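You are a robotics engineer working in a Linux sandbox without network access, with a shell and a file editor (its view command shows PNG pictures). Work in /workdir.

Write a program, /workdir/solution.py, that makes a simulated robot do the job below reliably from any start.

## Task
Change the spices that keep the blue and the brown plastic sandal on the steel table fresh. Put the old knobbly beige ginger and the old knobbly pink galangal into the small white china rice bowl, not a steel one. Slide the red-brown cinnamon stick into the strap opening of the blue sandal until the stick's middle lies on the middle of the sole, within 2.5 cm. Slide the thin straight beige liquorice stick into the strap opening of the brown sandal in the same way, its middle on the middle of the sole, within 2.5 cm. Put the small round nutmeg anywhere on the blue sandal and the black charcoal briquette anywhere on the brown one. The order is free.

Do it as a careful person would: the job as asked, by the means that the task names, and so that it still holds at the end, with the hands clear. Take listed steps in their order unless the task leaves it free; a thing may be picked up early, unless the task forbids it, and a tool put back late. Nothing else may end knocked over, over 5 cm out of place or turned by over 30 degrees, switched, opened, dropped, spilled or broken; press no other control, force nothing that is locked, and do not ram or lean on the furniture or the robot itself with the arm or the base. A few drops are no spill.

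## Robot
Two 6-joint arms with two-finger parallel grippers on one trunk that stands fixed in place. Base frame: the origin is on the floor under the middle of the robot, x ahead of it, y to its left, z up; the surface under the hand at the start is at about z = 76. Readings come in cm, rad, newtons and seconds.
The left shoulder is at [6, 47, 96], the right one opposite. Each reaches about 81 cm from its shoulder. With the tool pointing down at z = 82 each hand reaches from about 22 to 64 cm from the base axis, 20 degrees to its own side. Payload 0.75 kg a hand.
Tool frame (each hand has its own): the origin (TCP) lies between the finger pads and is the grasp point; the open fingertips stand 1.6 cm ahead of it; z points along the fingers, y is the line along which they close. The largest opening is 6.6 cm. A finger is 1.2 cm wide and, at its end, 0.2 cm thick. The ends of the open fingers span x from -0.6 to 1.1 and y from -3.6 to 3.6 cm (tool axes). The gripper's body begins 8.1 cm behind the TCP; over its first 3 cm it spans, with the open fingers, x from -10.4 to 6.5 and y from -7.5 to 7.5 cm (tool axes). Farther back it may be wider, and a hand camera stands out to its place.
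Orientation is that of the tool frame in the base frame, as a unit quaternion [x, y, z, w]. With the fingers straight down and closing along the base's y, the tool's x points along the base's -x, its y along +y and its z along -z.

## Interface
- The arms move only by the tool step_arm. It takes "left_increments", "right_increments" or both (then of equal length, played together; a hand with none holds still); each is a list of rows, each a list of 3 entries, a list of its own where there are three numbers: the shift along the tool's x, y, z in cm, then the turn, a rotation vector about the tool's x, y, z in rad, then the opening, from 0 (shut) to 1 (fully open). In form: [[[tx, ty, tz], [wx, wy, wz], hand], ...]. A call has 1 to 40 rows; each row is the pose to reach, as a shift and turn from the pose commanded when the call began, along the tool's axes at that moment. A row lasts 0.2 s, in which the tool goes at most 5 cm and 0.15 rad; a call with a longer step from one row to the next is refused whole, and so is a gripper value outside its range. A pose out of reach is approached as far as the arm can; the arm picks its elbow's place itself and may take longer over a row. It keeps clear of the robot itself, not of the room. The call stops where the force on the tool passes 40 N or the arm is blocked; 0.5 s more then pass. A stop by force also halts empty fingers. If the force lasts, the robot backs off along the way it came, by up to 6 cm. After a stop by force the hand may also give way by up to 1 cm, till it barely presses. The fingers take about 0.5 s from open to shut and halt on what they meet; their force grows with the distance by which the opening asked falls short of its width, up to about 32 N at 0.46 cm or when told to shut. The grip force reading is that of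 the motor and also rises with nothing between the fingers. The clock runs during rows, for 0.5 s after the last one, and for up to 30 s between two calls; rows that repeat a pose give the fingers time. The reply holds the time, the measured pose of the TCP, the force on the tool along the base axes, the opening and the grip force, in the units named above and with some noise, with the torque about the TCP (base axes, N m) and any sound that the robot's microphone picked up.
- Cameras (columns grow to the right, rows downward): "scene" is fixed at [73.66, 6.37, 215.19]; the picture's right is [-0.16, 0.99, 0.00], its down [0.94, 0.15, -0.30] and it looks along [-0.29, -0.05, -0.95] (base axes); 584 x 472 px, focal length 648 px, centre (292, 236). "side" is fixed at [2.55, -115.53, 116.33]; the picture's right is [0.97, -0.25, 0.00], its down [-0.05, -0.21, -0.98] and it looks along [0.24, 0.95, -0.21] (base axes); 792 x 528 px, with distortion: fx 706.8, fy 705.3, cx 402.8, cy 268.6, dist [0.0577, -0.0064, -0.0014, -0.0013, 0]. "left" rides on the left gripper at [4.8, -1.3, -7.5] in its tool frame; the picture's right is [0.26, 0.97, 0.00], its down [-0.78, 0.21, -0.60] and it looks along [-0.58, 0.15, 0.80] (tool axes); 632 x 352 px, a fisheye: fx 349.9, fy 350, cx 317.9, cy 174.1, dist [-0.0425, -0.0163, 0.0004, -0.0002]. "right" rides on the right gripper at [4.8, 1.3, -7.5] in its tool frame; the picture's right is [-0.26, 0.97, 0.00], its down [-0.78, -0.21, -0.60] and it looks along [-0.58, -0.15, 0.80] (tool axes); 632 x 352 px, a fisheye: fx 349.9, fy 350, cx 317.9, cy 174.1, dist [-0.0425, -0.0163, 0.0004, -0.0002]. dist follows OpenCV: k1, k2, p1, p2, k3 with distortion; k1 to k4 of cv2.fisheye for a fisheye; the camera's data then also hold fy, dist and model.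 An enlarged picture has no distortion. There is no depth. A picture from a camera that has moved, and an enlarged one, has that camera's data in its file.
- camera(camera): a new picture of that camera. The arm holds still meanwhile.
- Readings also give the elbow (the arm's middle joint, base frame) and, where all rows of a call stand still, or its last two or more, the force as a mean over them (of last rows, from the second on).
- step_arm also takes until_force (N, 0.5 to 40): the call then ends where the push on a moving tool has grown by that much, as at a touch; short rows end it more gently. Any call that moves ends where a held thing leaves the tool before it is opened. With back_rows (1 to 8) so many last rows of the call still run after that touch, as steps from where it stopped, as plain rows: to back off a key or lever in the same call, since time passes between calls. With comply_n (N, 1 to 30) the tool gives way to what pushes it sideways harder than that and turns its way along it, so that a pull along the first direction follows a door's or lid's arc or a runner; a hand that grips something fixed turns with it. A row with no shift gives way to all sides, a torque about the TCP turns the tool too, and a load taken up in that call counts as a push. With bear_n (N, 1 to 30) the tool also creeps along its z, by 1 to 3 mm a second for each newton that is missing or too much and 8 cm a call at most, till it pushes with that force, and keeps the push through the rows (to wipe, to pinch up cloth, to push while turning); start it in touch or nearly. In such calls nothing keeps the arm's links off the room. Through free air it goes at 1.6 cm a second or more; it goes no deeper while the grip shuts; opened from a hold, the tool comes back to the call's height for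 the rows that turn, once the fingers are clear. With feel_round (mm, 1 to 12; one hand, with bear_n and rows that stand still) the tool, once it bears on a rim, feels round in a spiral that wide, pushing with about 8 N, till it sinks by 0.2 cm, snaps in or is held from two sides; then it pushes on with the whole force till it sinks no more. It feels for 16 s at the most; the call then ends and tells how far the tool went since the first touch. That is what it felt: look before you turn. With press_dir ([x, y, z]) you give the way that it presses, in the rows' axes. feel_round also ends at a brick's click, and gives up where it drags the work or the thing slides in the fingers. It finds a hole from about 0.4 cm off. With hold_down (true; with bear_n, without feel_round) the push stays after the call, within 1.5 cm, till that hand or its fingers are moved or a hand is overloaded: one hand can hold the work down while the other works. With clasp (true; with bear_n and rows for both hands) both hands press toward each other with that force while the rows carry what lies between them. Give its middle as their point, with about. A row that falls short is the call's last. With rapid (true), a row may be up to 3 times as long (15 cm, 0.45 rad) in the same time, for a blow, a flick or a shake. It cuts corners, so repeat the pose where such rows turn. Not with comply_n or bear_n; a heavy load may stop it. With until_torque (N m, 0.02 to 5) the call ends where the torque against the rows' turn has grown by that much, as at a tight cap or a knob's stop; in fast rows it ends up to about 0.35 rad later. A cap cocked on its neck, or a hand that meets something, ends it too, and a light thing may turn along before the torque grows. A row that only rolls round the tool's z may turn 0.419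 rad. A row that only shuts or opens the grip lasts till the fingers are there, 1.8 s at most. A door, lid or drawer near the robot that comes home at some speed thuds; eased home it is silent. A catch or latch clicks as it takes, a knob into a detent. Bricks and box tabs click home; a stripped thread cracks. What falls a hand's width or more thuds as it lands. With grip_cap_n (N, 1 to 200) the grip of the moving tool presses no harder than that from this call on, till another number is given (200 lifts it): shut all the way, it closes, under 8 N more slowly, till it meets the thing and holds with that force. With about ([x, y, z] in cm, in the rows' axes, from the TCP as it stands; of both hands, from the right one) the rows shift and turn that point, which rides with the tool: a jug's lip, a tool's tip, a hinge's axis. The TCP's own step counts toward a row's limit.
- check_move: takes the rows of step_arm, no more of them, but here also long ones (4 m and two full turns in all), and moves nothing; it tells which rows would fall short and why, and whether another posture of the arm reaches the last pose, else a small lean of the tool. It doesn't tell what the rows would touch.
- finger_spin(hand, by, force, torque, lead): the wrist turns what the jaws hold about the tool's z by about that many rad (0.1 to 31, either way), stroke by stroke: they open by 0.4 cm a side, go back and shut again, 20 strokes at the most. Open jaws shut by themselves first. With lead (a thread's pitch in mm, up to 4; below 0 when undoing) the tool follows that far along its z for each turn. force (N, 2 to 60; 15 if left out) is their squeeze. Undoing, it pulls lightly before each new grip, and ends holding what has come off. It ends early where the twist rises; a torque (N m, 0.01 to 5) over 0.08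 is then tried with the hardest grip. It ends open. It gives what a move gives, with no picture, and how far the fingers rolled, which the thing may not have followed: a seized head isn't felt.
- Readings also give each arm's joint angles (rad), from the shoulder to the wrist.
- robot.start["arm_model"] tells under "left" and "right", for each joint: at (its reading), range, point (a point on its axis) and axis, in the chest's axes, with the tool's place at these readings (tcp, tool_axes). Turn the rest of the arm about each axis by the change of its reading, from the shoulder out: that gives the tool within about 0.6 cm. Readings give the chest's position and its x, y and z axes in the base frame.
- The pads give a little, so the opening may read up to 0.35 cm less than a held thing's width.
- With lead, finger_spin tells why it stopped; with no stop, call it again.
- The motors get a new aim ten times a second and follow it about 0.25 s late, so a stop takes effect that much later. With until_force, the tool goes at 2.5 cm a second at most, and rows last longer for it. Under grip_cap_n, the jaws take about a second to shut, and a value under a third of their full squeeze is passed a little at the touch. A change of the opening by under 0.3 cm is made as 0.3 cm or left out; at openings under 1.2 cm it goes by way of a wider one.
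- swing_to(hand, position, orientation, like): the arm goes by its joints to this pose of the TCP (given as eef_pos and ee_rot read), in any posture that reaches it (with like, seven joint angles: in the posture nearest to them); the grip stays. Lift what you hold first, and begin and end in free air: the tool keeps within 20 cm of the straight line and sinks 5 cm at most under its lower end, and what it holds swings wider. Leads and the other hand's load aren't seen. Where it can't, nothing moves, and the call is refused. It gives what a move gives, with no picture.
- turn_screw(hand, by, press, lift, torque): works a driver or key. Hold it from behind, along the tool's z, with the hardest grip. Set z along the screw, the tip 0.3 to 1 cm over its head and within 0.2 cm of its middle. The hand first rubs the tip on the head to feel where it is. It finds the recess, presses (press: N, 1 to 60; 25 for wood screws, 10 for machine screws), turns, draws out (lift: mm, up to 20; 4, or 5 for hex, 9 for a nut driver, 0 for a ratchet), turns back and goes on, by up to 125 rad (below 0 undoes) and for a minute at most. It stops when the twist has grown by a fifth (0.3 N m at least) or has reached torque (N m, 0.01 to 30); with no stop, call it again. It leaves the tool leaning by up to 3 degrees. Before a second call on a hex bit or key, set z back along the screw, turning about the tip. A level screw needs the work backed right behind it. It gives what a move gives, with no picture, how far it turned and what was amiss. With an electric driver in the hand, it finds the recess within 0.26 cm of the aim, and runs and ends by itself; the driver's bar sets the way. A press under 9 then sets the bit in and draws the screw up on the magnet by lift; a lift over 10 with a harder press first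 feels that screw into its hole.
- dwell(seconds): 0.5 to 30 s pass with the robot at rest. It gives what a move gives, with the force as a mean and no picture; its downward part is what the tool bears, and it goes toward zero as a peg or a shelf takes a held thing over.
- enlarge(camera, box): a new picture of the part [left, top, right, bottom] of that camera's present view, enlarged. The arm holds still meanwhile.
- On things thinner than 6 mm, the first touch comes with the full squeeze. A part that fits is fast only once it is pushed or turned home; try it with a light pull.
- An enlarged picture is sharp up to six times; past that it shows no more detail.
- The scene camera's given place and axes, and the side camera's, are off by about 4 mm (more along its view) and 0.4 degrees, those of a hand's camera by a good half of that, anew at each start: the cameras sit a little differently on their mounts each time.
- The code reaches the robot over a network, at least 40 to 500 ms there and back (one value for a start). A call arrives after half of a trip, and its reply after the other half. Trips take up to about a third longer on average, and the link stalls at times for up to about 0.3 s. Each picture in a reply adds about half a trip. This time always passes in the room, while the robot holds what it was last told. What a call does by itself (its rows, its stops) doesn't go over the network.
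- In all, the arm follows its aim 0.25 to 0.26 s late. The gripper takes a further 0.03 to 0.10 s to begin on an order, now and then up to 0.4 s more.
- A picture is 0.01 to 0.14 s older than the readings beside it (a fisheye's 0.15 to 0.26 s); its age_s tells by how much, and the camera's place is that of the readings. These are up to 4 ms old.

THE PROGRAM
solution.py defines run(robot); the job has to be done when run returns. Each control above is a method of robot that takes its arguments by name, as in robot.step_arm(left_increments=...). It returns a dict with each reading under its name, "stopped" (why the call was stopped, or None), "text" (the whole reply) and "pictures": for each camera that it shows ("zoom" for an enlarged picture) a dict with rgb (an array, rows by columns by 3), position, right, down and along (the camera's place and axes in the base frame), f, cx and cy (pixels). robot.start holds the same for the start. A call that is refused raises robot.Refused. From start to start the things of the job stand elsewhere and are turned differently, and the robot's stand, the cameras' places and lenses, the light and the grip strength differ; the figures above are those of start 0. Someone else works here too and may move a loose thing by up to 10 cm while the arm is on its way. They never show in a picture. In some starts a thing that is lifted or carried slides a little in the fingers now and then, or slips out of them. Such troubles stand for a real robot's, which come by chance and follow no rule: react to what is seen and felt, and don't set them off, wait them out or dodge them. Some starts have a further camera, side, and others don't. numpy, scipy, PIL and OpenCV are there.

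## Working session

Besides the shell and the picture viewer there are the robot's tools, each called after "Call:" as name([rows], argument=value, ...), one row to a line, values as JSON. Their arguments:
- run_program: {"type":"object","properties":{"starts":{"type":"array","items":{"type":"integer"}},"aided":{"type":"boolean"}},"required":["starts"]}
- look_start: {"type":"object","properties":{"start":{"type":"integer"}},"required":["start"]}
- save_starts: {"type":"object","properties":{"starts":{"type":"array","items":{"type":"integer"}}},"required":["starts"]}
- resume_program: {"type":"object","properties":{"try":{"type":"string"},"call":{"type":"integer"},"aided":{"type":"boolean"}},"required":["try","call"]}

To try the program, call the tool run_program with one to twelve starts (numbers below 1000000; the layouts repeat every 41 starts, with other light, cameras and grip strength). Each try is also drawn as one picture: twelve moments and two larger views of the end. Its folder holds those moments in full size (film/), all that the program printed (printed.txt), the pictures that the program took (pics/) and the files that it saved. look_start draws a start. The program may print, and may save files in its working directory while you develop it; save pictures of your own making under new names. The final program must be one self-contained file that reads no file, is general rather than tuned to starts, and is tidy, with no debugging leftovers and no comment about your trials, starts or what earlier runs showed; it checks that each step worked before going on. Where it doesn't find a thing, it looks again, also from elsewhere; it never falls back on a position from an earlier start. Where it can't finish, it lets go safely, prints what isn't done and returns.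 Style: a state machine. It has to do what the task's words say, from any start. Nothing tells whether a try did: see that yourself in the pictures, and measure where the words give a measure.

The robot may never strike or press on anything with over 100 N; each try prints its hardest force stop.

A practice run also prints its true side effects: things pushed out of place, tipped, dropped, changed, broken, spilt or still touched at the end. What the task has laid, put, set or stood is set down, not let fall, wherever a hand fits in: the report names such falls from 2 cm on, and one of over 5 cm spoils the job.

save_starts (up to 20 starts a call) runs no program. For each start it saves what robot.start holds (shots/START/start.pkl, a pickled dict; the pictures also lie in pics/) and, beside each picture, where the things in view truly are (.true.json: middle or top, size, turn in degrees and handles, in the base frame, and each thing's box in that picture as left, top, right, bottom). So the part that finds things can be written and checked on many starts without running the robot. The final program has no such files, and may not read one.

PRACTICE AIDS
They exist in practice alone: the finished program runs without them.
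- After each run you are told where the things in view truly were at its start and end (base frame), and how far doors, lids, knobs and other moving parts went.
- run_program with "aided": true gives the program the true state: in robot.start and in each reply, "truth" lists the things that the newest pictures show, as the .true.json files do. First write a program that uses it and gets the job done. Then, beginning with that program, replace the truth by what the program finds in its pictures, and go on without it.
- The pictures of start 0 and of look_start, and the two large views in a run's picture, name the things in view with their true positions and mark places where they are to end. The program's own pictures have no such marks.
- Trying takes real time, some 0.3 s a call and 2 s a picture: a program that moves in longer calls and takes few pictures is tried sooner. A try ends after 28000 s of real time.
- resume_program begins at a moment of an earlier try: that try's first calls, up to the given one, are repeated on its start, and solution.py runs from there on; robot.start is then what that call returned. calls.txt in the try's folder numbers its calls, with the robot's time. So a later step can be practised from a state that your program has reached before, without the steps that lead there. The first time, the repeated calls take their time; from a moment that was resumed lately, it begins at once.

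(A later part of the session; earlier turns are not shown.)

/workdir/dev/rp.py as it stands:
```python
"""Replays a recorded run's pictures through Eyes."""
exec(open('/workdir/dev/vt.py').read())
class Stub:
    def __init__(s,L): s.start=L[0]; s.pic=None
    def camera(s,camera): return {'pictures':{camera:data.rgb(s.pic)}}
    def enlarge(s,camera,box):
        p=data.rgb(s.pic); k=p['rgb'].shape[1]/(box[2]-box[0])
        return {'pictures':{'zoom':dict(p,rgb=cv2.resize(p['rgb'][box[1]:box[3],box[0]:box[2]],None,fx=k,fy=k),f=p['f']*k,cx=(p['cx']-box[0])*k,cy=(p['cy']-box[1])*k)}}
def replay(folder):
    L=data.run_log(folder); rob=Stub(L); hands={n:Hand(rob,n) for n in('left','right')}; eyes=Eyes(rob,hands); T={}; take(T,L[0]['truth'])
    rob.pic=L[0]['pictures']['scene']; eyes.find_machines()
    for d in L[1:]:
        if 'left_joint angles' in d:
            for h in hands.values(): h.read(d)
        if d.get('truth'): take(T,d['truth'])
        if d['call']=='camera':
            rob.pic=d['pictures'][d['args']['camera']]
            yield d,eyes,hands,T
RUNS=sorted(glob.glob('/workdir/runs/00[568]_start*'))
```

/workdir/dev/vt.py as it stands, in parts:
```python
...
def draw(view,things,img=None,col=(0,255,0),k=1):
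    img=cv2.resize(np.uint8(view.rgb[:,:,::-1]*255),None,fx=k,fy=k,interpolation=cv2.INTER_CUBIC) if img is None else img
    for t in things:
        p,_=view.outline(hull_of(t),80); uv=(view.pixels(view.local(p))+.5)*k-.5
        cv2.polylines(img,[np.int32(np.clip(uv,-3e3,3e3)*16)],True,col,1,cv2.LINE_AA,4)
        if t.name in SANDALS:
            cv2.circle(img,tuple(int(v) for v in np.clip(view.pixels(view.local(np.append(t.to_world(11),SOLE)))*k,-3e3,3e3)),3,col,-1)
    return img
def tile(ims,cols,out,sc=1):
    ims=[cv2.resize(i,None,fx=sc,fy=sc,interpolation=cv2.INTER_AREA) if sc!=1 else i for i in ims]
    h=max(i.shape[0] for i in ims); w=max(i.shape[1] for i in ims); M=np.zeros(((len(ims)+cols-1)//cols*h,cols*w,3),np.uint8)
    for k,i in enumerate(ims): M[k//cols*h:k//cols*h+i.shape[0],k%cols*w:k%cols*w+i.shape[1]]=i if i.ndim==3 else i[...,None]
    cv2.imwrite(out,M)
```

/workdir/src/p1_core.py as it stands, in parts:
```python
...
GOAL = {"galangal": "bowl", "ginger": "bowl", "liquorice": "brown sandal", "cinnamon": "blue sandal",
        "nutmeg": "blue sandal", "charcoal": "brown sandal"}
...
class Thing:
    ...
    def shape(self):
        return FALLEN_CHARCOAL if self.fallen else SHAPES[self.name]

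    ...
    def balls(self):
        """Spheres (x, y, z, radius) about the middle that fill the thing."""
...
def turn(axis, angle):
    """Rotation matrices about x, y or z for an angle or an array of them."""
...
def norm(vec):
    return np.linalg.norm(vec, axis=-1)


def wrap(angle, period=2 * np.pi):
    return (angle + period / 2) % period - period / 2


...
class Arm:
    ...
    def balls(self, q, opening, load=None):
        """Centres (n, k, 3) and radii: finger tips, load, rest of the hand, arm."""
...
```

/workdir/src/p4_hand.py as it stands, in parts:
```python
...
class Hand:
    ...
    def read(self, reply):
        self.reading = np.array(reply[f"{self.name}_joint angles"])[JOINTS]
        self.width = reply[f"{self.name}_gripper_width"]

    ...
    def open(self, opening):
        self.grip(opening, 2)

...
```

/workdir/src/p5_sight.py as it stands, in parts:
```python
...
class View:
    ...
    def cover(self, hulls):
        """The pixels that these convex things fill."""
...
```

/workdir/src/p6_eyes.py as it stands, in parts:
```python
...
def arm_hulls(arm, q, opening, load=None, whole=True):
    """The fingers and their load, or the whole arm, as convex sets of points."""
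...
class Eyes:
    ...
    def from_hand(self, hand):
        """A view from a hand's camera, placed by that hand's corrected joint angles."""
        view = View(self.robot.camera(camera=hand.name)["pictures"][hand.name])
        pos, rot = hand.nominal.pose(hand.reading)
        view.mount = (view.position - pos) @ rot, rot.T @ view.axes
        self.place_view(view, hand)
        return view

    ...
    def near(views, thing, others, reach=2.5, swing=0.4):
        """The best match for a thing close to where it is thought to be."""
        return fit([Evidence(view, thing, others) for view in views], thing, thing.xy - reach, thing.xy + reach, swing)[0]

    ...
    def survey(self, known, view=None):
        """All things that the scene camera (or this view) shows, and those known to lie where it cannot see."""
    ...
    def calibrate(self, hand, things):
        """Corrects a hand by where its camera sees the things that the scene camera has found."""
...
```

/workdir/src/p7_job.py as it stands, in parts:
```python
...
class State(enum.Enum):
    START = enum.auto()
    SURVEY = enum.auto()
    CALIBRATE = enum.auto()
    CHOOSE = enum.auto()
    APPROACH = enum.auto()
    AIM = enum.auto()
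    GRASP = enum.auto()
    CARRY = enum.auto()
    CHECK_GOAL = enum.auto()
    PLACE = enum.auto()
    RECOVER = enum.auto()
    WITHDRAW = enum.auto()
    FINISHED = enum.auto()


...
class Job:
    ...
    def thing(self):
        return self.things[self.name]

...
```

```bash
cd /workdir && cat > /tmp/t7.py <<'E'
exec(open('/workdir/dev/rp.py').read())
for f in RUNS[int(sys.argv[1])::2]:
    K={}; out=''; ims=[]; md=0
    for d,eyes,hands,T in replay(f):
        c=d['args']['camera']
        if c=='scene':
            if not K: K=eyes.survey({}); md=np.median([K[n].xy-T[n].xy for n in K],0); K0=dict(K); T0=dict(T)
            continue
        h=hands[c]
        if d['state']=='CALIBRATE':
            n0=len(eyes.sightings[c]); v=eyes.calibrate(h,K); out+=' %s%d'%(c[0],len(eyes.sightings[c])-n0); img=draw(v,K.values())
        else:
            S={n:(K0[n] if n in K0 and norm(t.xy-T0[n].xy)<.15 else replace(t,x=t.x+md[0],y=t.y+md[1])) for n,t in T.items()}
            n=d['name']; eyes.loads={}
            if d['state']=='CHECK_GOAL':
                t=S.pop(n); pos,rot=h.pose; b=t.balls()
                cen=np.array([t.x,t.y,t.floor+t.shape.height/2]); P=cen+b[:,:3]@turn(2,t.yaw).T
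                eyes.loads[c]=np.column_stack([(P-pos)@rot,b[:,3]]); n=GOAL[n]
            v=eyes.from_hand(h); m=eyes.near([v],S[n],S.values()); e=m.thing.xy-S[n].xy
            y=np.degrees(abs(wrap(m.thing.yaw-S[n].yaw,np.pi)))
            out+=' %s:%s%s %.1f/%d q%.1f s%.1f'%(d['state'][0],c[0],n[:3],norm(e),y,m.quality,m.seen) if d['state'] in sys.argv[2] else ''
            img=draw(v,[m.thing],draw(v,[S[n]],col=(0,0,255)))
            if d['state'] not in sys.argv[2]: continue
        for hh in arm_hulls(h.arm,h.q,h.width,eyes.loads.get(c),False):
            cs,_=cv2.findContours(v.cover([hh]),cv2.RETR_EXTERNAL,cv2.CHAIN_APPROX_SIMPLE); cv2.drawContours(img,cs,-1,(255,255,0),1)
        ims.append(img)
    tile(ims,4,'/workdir/view/h_%s.png'%f.split('/')[-1],.55)
    print(f[-11:],out.replace(' 0.',' .').replace('q0','q').replace('s0','s'),flush=True)
    if 'CAL' in sys.argv[2]: print('     ',*['%s %s %s'%(n[0],np.degrees(h.offset).round(1),(h.arm.shoulder-h.nominal.shoulder-np.append(md,0)).round(1)) for n,h in hands.items()])
E
python3 /tmp/t7.py 0 AIM,CAL > /tmp/o1 2>&1 & python3 /tmp/t7.py 1 AIM,CAL > /tmp/o2 2>&1; wait; cat /tmp/o1 /tmp/o2 | sed 's/A://g' | cut -c1-330
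```

```text
/005_start0  l7 l7 r6 r4 lgal .5/1 q.9 s1.0 rgin .3/0 q.8 s1.0 lgin 1.2/0 q.9 s.8 lliq .9/0 q1.0 s1.0 rcin .1/0 q1.0 s1.0 rnut .3/0 q.8 s1.0 lcha 1.4/0 q.3 s1.0
      l [ 0.1 -0.2  0.2  3.6 -1.  -0. ] [-0.3  0.8  0.1] r [ 0.1 -0.1  0.   0.6  2.1 -1.1] [1.1 0.  0.1]
/005_start2  l5 l6 r6 r9 lgal .4/0 q.9 s1.0 lgin .8/1 q.8 s1.0 lliq .5/0 q.9 s1.0 rcin .1/0 q1.0 s1.0 lnut .4/0 q1.0 s1.0 lcha .1/0 q1.0 s.9
      l [ 0.1 -0.1 -0.2 -1.8 -0.2 -1.1] [-0.1 -0.8  0.1] r [ 0.1  0.  -0.  -1.1  0.1 -2.1] [0.3 0.3 0. ]
006_start10  l6 l5 r6 r4 lgal .4/1 q.7 s1.0 lgal 1.3/0 q.6 s1.0 lgin .2/4 q.8 s.8 lliq .2/1 q1.0 s1.0 lliq .5/0 q.9 s1.0 rcin .3/0 q1.0 s1.0 rcin .3/0 q1.0 s1.0 rcin .4/2 q1.0 s1.0 rcin .3/1 q1.0 s1.0 rcin .3/2 q1.0 s1.0 rcin .3/2 q1.0 s1.0 rnut .4/0 q1.0 s1.0 lcha .3/0 q1.0 s.6
      l [-0.1 -0.   0.1  2.8  1.5  0.4] [1.1 0.3 0. ] r [ 0.1 -0.   0.1  0.9  0.4  1.9] [-0.1  0.4  0. ]
006_start20  l6 r7 r6 lgal .2/1 q.9 s1.0 lgal .3/0 q.9 s1.0 rgin .5/1 q.8 s1.0 rliq .3/0 q1.0 s1.0 rcin .3/0 q1.0 s1.0 rnut .2/0 q1.0 s1.0 lcha 1.6/0 q.9 s.8
      l [ 0.  -0.  -0.  -0.4 -0.4 -2.7] [-0.1  0.   0. ] r [ 0.  -0.1 -0.2  1.3 -0.7 -1.9] [-0.1 -0.1  0.1]
/006_start4  l4 l5 r4 r3 lgal .9/0 q1.0 s1.0 rgin .3/1 q.8 s1.0 lgin .4/4 q.8 s1.0 lliq .5/0 q1.0 s1.0 rcin 1.3/2 q1.0 s.5 rnut .5/0 q1.0 s1.0 lcha .5/0 q1.0 s1.0
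      l [-0.1 -0.2 -0.1 -1.2  0.9  1.7] [ 0.2 -0.4  0.1] r [-0.2  0.   0.1  0.1  1.3  1.1] [-0.2 -0.2  0. ]
/006_start7  l5 l7 r5 r8 lgal .1/1 q1.0 s1.0 lgin .3/0 q.9 s1.0 rliq .2/0 q.9 s1.0 rliq .1/0 q.9 s1.0 rliq .2/0 q.9 s1.0 rcin .2/0 q1.0 s1.0 rcin .1/0 q1.0 s1.0 rcin .3/0 q1.0 s1.0 rnut .4/0 q1.0 s1.0 lcha .1/0 q1.0 s1.0
      l [-0.1  0.2  0.1  1.4  0.4  1.5] [ 0.5  0.1 -0.1] r [ 0.   0.  -0.   1.2 -0.8  0.4] [-0.   0.2  0. ]
008_start10  l6 l5 r6 r5 lgal .5/1 q.8 s1.0 lgal .5/2 q.8 s1.0 lgin .2/4 q.8 s.8 lliq .3/0 q1.0 s1.0 lliq .3/1 q.9 s.6 lliq .3/0 q1.0 s.6 lliq .3/0 q1.0 s.7 lliq .3/0 q.9 s.6 rcin .5/0 q1.0 s1.0 rnut .3/0 q1.0 s1.0 lcha .3/0 q1.0 s.6
      l [-0.1 -0.   0.1  2.8  1.4  0.6] [1.1 0.4 0. ] r [ 0.1 -0.1  0.   1.1  0.2  1.9] [0.  0.1 0. ]
008_start22  l5 l7 r5 r7 lgal .2/1 q.9 s1.0 lgin .2/1 q.8 s1.0 lliq .2/1 q1.0 s1.0 rcin .5/2 q1.0 s.9 rnut .3/0 q1.0 s1.0 lcha .3/0 q.3 s.4
      l [-0.2 -0.2 -0.1  0.6 -0.8  3.8] [-0.1 -0.1  0.1] r [-0.  -0.1 -0.   0.5  0.7 -0. ] [0.3 0.6 0.1]
/005_start1  l5 l6 r4 r6 lgal .5/2 q.9 s1.0 lgin .6/1 q.6 s1.0 lliq .5/0 q1.0 s1.0 rcin .5/0 q.9 s1.0 rnut .4/0 q1.0 s1.0 lcha .6/0 q-0.0 s1.0
      l [0.  0.  0.  0.1 0.7 0.3] [ 0.1 -0.3 -0. ] r [-0.   0.1  0.   1.4  0.5 -1.8] [0.2 0.  0. ]
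/005_start3  l4 l8 r6 r9 lgal .5/0 q.9 s1.0 rgin .2/0 q.8 s1.0 lgin .3/1 q.8 s1.0 rliq .3/0 q.9 s1.0 lliq .5/3 q.9 s.5 lliq .3/4 q.9 s.5 lliq .4/4 q.9 s.5 rcin .3/0 q1.0 s1.0 rnut .4/0 q1.0 s1.0 lcha 1.2/0 q.6 s.3
      l [-0.1  0.2  0.1  0.3  0.7  0.4] [ 0.7  0.3 -0.1] r [-0.1  0.   0.   1.3  0.9  3.4] [ 0.2 -0.4  0.1]
006_start13  l6 l4 r4 r7 lgal .8/2 q.9 s.9 lgal .9/3 q.3 s.9 lgal .8/0 q.9 s1.0 lgin .3/1 q.8 s1.0 lliq .6/0 q.9 s.6 rcin .2/1 q1.0 s1.0 rcin .1/1 q1.0 s1.0 rcin .0/0 q1.0 s1.0 rcin .0/1 q1.0 s1.0 rcin .1/0 q1.0 s1.0 rnut .6/0 q1.0 s1.0 lcha .4/0 q1.0 s1.0
      l [-0.   0.1  0.  -0.7 -0.8  0.8] [ 0.  -0.3 -0.1] r [-0.2 -0.1 -0.   0.6 -0.4  3.4] [-0.6 -0.2  0. ]
/006_start3  l7 l8 r5 r7 lgal .7/0 q.9 s1.0 lgal .4/0 q1.0 s1.0 lgal .8/1 q.9 s1.0 rgin .4/0 q.8 s.9 lgin .7/1 q.8 s1.0 lgin .7/1 q.8 s1.0 rliq .1/0 q.9 s1.0 lliq .6/2 q1.0 s.5 rcin .2/0 q1.0 s1.0 rcin .1/0 q1.0 s1.0 rnut .2/0 q1.0 s1.0 lcha 1.8/0 q.7 s.3
      l [-0.1  0.1  0.1  0.3  0.7  0.1] [ 0.7  0.4 -0. ] r [-0.2 -0.1  0.   1.6  1.3  3.6] [ 0.4 -0.3  0.1]
/006_start5  l6 l4 r5 r3 lgal 1.3/1 q.9 s1.0 lgal .9/4 q1.0 s.5 lgal .7/3 q.9 s1.0 lgin 1.0/1 q.8 s1.0 lliq .1/0 q1.0 s1.0 lliq 1.1/2 q1.0 s1.0 lliq 1.5/2 q.9 s1.0 lliq .8/0 q1.0 s1.0 rcin .3/1 q1.0 s1.0 rcin .3/0 q1.0 s1.0 rcin .3/1 q1.0 s1.0 rcin .3/0 q1.0 s1.0 rnut .1/0 q.9 s1.0 lcha .6/0 q1.0 s1.0
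      l [-0.1 -0.1 -0.  -3.  -0.2  3.5] [-0.2 -0.5  0. ] r [ 0.   0.1  0.   0.4 -0.4 -0.4] [ 0.2  0.5 -0. ]
/006_start8  r5 r5 rgal .6/1 q.9 s1.0 rgin .6/0 q.8 s1.0 rliq .6/0 q1.0 s1.0 rcin .3/2 q1.0 s1.0 rcin .3/0 q1.0 s1.0 rcin .3/0 q1.0 s1.0 rcin .3/0 q1.0 s1.0 rnut .3/0 q1.0 s1.0 rcha .6/0 q1.0 s1.0
      l [0. 0. 0. 0. 0. 0.] [0.5 0.  0. ] r [ 0.   0.1  0.1  1.3 -1.  -1.6] [-0.2  0.2 -0.1]
008_start20  l6 r8 r6 lgal .2/1 q.9 s1.0 lgal .4/1 q.9 s1.0 rgin .5/1 q.8 s1.0 rliq .4/0 q.9 s1.0 rcin .5/0 q1.0 s1.0 rnut .3/0 q1.0 s1.0 lcha 1.0/0 q1.0 s.8
      l [ 0.  -0.1 -0.1 -0.4 -0.4 -2.9] [-0.1  0.   0. ] r [ 0.1 -0.1 -0.1  1.2 -0.4 -1.8] [-0.1  0.   0.1]
```

```bash
cd /workdir && wc -l src/*.py && cat src/p1_core.py
```

```text
  244 src/p1_core.py
  250 src/p2_space.py
  294 src/p3_plan.py
  175 src/p4_hand.py
  291 src/p5_sight.py
  177 src/p6_eyes.py
  241 src/p7_job.py
 1672 total
"""Change the spices on the blue and the brown sandal.

The program is a state machine (class Job).  It surveys the table with the scene camera, chooses
a thing that is not yet where it belongs, plans a grasp and a way that keep clear of the two
machines, aims with the hand's camera, carries the thing, sets it down and surveys again, until
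the pictures show that all six things are in place.  Lengths are in cm, angles in rad.
"""
import copy
import enum
import itertools
from dataclasses import dataclass, replace

import cv2
import numpy as np
from scipy import ndimage
from scipy.optimize import least_squares
from scipy.spatial.transform import Rotation

# ------------------------------------------------------------------------------------------------
# The things of the job and their shapes
# ------------------------------------------------------------------------------------------------

TABLE = 76.0
SOLE = TABLE + 1.8
BOWL_RIM = TABLE + 5.6
BOWL_WALL = np.array([(0, 0.5), (2.3, 0.6), (3.7, 1.7), (4.7, 3.5), (5.15, 5.5)])  # radius, height
HALF_SOLE = np.array([(-12.7, 2.1), (-12.2, 3.05), (-11.0, 3.55), (0, 4.5), (3, 4.7), (7, 4.5),
                      (10, 4.2), (11.5, 3.3), (12.45, 1.8), (12.8, 0.3)])  # along, half width
STRAP_FROM, STRAP_TO, STRAP_HEIGHT = 1.1, 7.1, 4.2

ROOTS = ("galangal", "ginger")
STICKS = ("liquorice", "cinnamon")
SANDALS = ("blue sandal", "brown sandal")
GOAL = {"galangal": "bowl", "ginger": "bowl", "liquorice": "brown sandal", "cinnamon": "blue sandal",
        "nutmeg": "blue sandal", "charcoal": "brown sandal"}


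@dataclass(frozen=True)
class Shape:
    """Size of a thing that is carried, and how the fingers treat it."""
    length: float
    width: float
    height: float
    openings: tuple
    squeeze: float


SHAPES = {"ginger": Shape(7.1, 2.2, 2.1, (5.8, 5.0), 14),
          "galangal": Shape(6.1, 2.3, 2.3, (5.4, 4.4), 14),
          "cinnamon": Shape(8.0, 1.4, 1.0, (4.2, 3.0), 11),
          "liquorice": Shape(7.1, 1.0, 0.9, (4.0, 2.8), 11),
          "nutmeg": Shape(2.6, 2.0, 1.9, (4.8, 3.8), 11),
          "charcoal": Shape(4.0, 3.5, 9.0, (6.6, 5.8), 16)}
FALLEN_CHARCOAL = Shape(9.0, 4.0, 3.5, (6.6, 6.0), 16)


@dataclass(frozen=True)
class Thing:
    """Where a thing lies: its middle, its heading and the height of what it rests on.

    A thing that is only expected there, and was not seen there yet, is not `sure`."""
    name: str
    x: float
    y: float
    yaw: float = 0.0
    floor: float = TABLE
    fallen: bool = False
    sure: bool = True

    @property
    def shape(self):
        return FALLEN_CHARCOAL if self.fallen else SHAPES[self.name]

    @property
    def upright(self):
        return self.name == "charcoal" and not self.fallen

    @property
    def xy(self):
        return np.array([self.x, self.y])

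    @property
    def centre(self):
        return np.array([self.x, self.y, self.floor + self.shape.height / 2])

    @property
    def axis(self):
        return np.array([np.cos(self.yaw), np.sin(self.yaw), 0.0])

    def to_local(self, xy):
        """Along and across this thing, from its middle."""
        return (np.asarray(xy)[..., :2] - self.xy) @ turn(2, self.yaw)[:2, :2]

    def to_world(self, along, across=0.0):
        return self.xy + turn(2, self.yaw)[:2, :2] @ (along, across)

    def balls(self):
        """Spheres (x, y, z, radius) about the middle that fill the thing."""
        s = self.shape
        if self.upright:
            return np.array([(0, 0, z, 2.0) for z in np.linspace(-2.6, 2.6, 4)])
        radius = s.width / 2
        reach = s.length / 2 - radius
        return np.array([(x, 0, 0, radius) for x in np.linspace(-reach, reach, 5)])


# ------------------------------------------------------------------------------------------------
# Geometry and the arms
# ------------------------------------------------------------------------------------------------

UP = np.array([0.0, 0.0, 1.0])
FINGERS_DOWN = np.diag([-1.0, 1.0, -1.0])
FULL_OPENING = 6.6
FINGER_TIP, FINGER_MIDDLE = 1.6, 0.25  # the tips' z and the pads' x in the tool frame
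JOINTS = [0, 1, 3, 4, 5, 6]


def turn(axis, angle):
    """Rotation matrices about x, y or z for an angle or an array of them."""
    angle = np.asarray(angle, float)
    i, j = (axis + 1) % 3, (axis + 2) % 3
    out = np.zeros(angle.shape + (3, 3))
    out[..., axis, axis] = 1
    out[..., i, i] = out[..., j, j] = np.cos(angle)
    out[..., j, i] = np.sin(angle)
    out[..., i, j] = -np.sin(angle)
    return out


def apply(rot, vec):
    return (rot @ np.asarray(vec, float)[..., None])[..., 0]


def rotvec(rot):
    return Rotation.from_matrix(rot).as_rotvec()


def norm(vec):
    return np.linalg.norm(vec, axis=-1)


def wrap(angle, period=2 * np.pi):
    return (angle + period / 2) % period - period / 2


def combinations(*choices):
    """One array for each list of choices; together they run through all combinations."""
    return np.array(list(itertools.product(*choices)), float).T


def finger_balls():
    """Spheres of one finger, with y counted from its pad; the first six are its tip."""
    levels = [(1.35, 0.6, 0.25), (0.55, 0.9, 0.35), (-0.6, 1.35, 0.55), (-2.0, 1.85, 0.8),
              (-3.5, 2.4, 1.1), (-5.0, 3.0, 1.4), (-6.8, 2.4, 1.6)]
    return np.array([(FINGER_MIDDLE * (z > -3) + side * (half - r), r, z, r)
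                     for z, half, r in levels for side in (-1, 1)])


class Arm:
    """Kinematics of one arm and the spheres that stand for it in collision checks."""

    FINGER = finger_balls()
    TIPS = 12
    LINKS = [(0.0, 4.0), (0.12, 3.7), (0.24, 3.7), (0.36, 3.6), (0.5, 3.0), (0.66, 3.0), (0.82, 3.2),
             (1.0, 4.2)]  # from the wrist to the elbow: share of the way, radius

    def __init__(self, name, start):
        model = start["arm_model"][name]
        points = np.array(model["point"])[JOINTS] + start["chest position"]
        axes = np.array(model["axis"])[JOINTS]
        self.name = name
        self.sign = np.sign(axes[0, 2])
        self.shoulder = points[1]
        self.upper, self.fore = norm(points[2] - points[1]), norm(points[4] - points[2])
        self.hand = norm(np.array(model["tcp"]) + start["chest position"] - points[4])
        self.kink = np.arccos((points[2, 2] - points[1, 2]) / self.upper) - model["at"][1]
        if (points[2] - points[1])[:2] @ (points[4] - points[1])[:2] < 0:
            self.kink = -self.kink - 2 * model["at"][1]
        self.low, self.high = np.array(model["range"])[JOINTS].T + np.array([[0.03], [-0.03]])
        self.low[2], self.low[4] = self.kink + 0.3, 0.25  # neither stretched nor a straight wrist
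        body = [(x, y, -8.7, 2.0) for x in (-1.6, 1.6) for y in np.linspace(-6, 6, 6)]
        body += [(5.5, 1.4 * self.sign, -8.4, 1.4), (0, 0, -11.5, 3.2), (0, 0, -15.3, 3.7),
                 (-5, 0, -12, 2.1), (-8.6, 0.7, -11.3, 2.7), (-8.6, -0.7, -11.3, 2.7)]
        self.body = np.array(body)

    def frames(self, q):
        """TCP, tool axes, elbow and wrist for joint angles (..., 6)."""
        q = np.asarray(q, float)
        waist = turn(2, self.sign * q[..., 0])
        elbow = self.shoulder + self.upper * (waist @ turn(1, q[..., 1] + self.kink))[..., 2]
        rot = waist @ turn(1, q[..., 1] + q[..., 2])
        wrist = elbow + self.fore * rot[..., 2]
        rot = rot @ turn(2, self.sign * q[..., 3]) @ turn(1, q[..., 4]) @ turn(2, self.sign * q[..., 5])
        return wrist + self.hand * rot[..., 2], rot, elbow, wrist

    def pose(self, q):
        return self.frames(q)[:2]

    def solve(self, pos, rot):
        """Joint angles for tool poses, elbow up, and whether they lie in the working range."""
        w = pos - self.hand * rot[..., 2] - self.shoulder
        out = np.hypot(w[..., 0], w[..., 1])
        cosine = (out ** 2 + w[..., 2] ** 2 - self.upper ** 2 - self.fore ** 2) / (2 * self.upper * self.fore)
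        bend = np.arccos(np.clip(cosine, -1, 1))
        lean = np.arctan2(out, w[..., 2]) - np.arctan2(self.fore * np.sin(bend),
                                                       self.upper + self.fore * np.cos(bend))
        waist = np.arctan2(w[..., 1], w[..., 0])
        m = np.swapaxes(turn(2, waist) @ turn(1, lean + bend), -1, -2) @ rot
        q = np.stack([self.sign * waist, lean - self.kink, bend + self.kink,
                      self.sign * np.arctan2(m[..., 1, 2], m[..., 0, 2]),
                      np.arccos(np.clip(m[..., 2, 2], -1, 1)),
                      self.sign * np.arctan2(m[..., 2, 1], -m[..., 2, 0])], -1)
        return q, np.all((q >= self.low) & (q <= self.high), -1)

    def strain(self, q):
        """A cost that grows near full stretch, a straight wrist and the joints' stops."""
        room = np.minimum(q - self.low, self.high - q)
        return np.maximum(0, 1 - room / (0.2, 0.12, 0.38, 0.6, 0.4, 0.35)) ** 2 @ (1, 1, 4, 1, 1, 1)

    def balls(self, q, opening, load=None):
        """Centres (n, k, 3) and radii: finger tips, load, rest of the hand, arm."""
        pos, rot, elbow, wrist = self.frames(q)
        fingers = np.repeat(self.FINGER, 2, 0)
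        sides = np.resize([1.0, -1.0], len(fingers))
        parts = [fingers[:self.TIPS], np.zeros((0, 4)) if load is None else load, fingers[self.TIPS:], self.body]
        balls = np.concatenate(parts)
        side = np.concatenate([sides[:self.TIPS], np.zeros(len(parts[1])), sides[self.TIPS:],
                               np.zeros(len(self.body))])
        local = np.repeat(balls[None, :, :3], len(pos), 0)
        moved = side != 0
        local[:, moved, 1] = side[moved] * (balls[moved, 1] + np.reshape(opening, (-1, 1)) / 2)
        share, radius = np.array(self.LINKS).T
        fore = wrist[:, None] + share[:, None] * (elbow - wrist)[:, None]
        upper = elbow[:, None] + np.array([[0.2], [0.4]]) * (self.shoulder - elbow)[:, None]
        centres = np.concatenate([pos[:, None] + local @ np.swapaxes(rot, 1, 2), fore, upper], 1)
        return centres, np.concatenate([balls[:, 3], radius, (4.0, 4.0)])

    def self_clearance(self, q):
        """Distance of the hand's camera mount from the forearm."""
        pos, rot, elbow, wrist = self.frames(q)
        mount = pos + apply(rot, self.body[-1, :3] * (1, 0, 1)) - wrist
        line = (elbow - wrist) / self.fore
        along = np.clip((mount * line).sum(-1), 0, self.fore)
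        return norm(mount - along[..., None] * line) - 6.5
```

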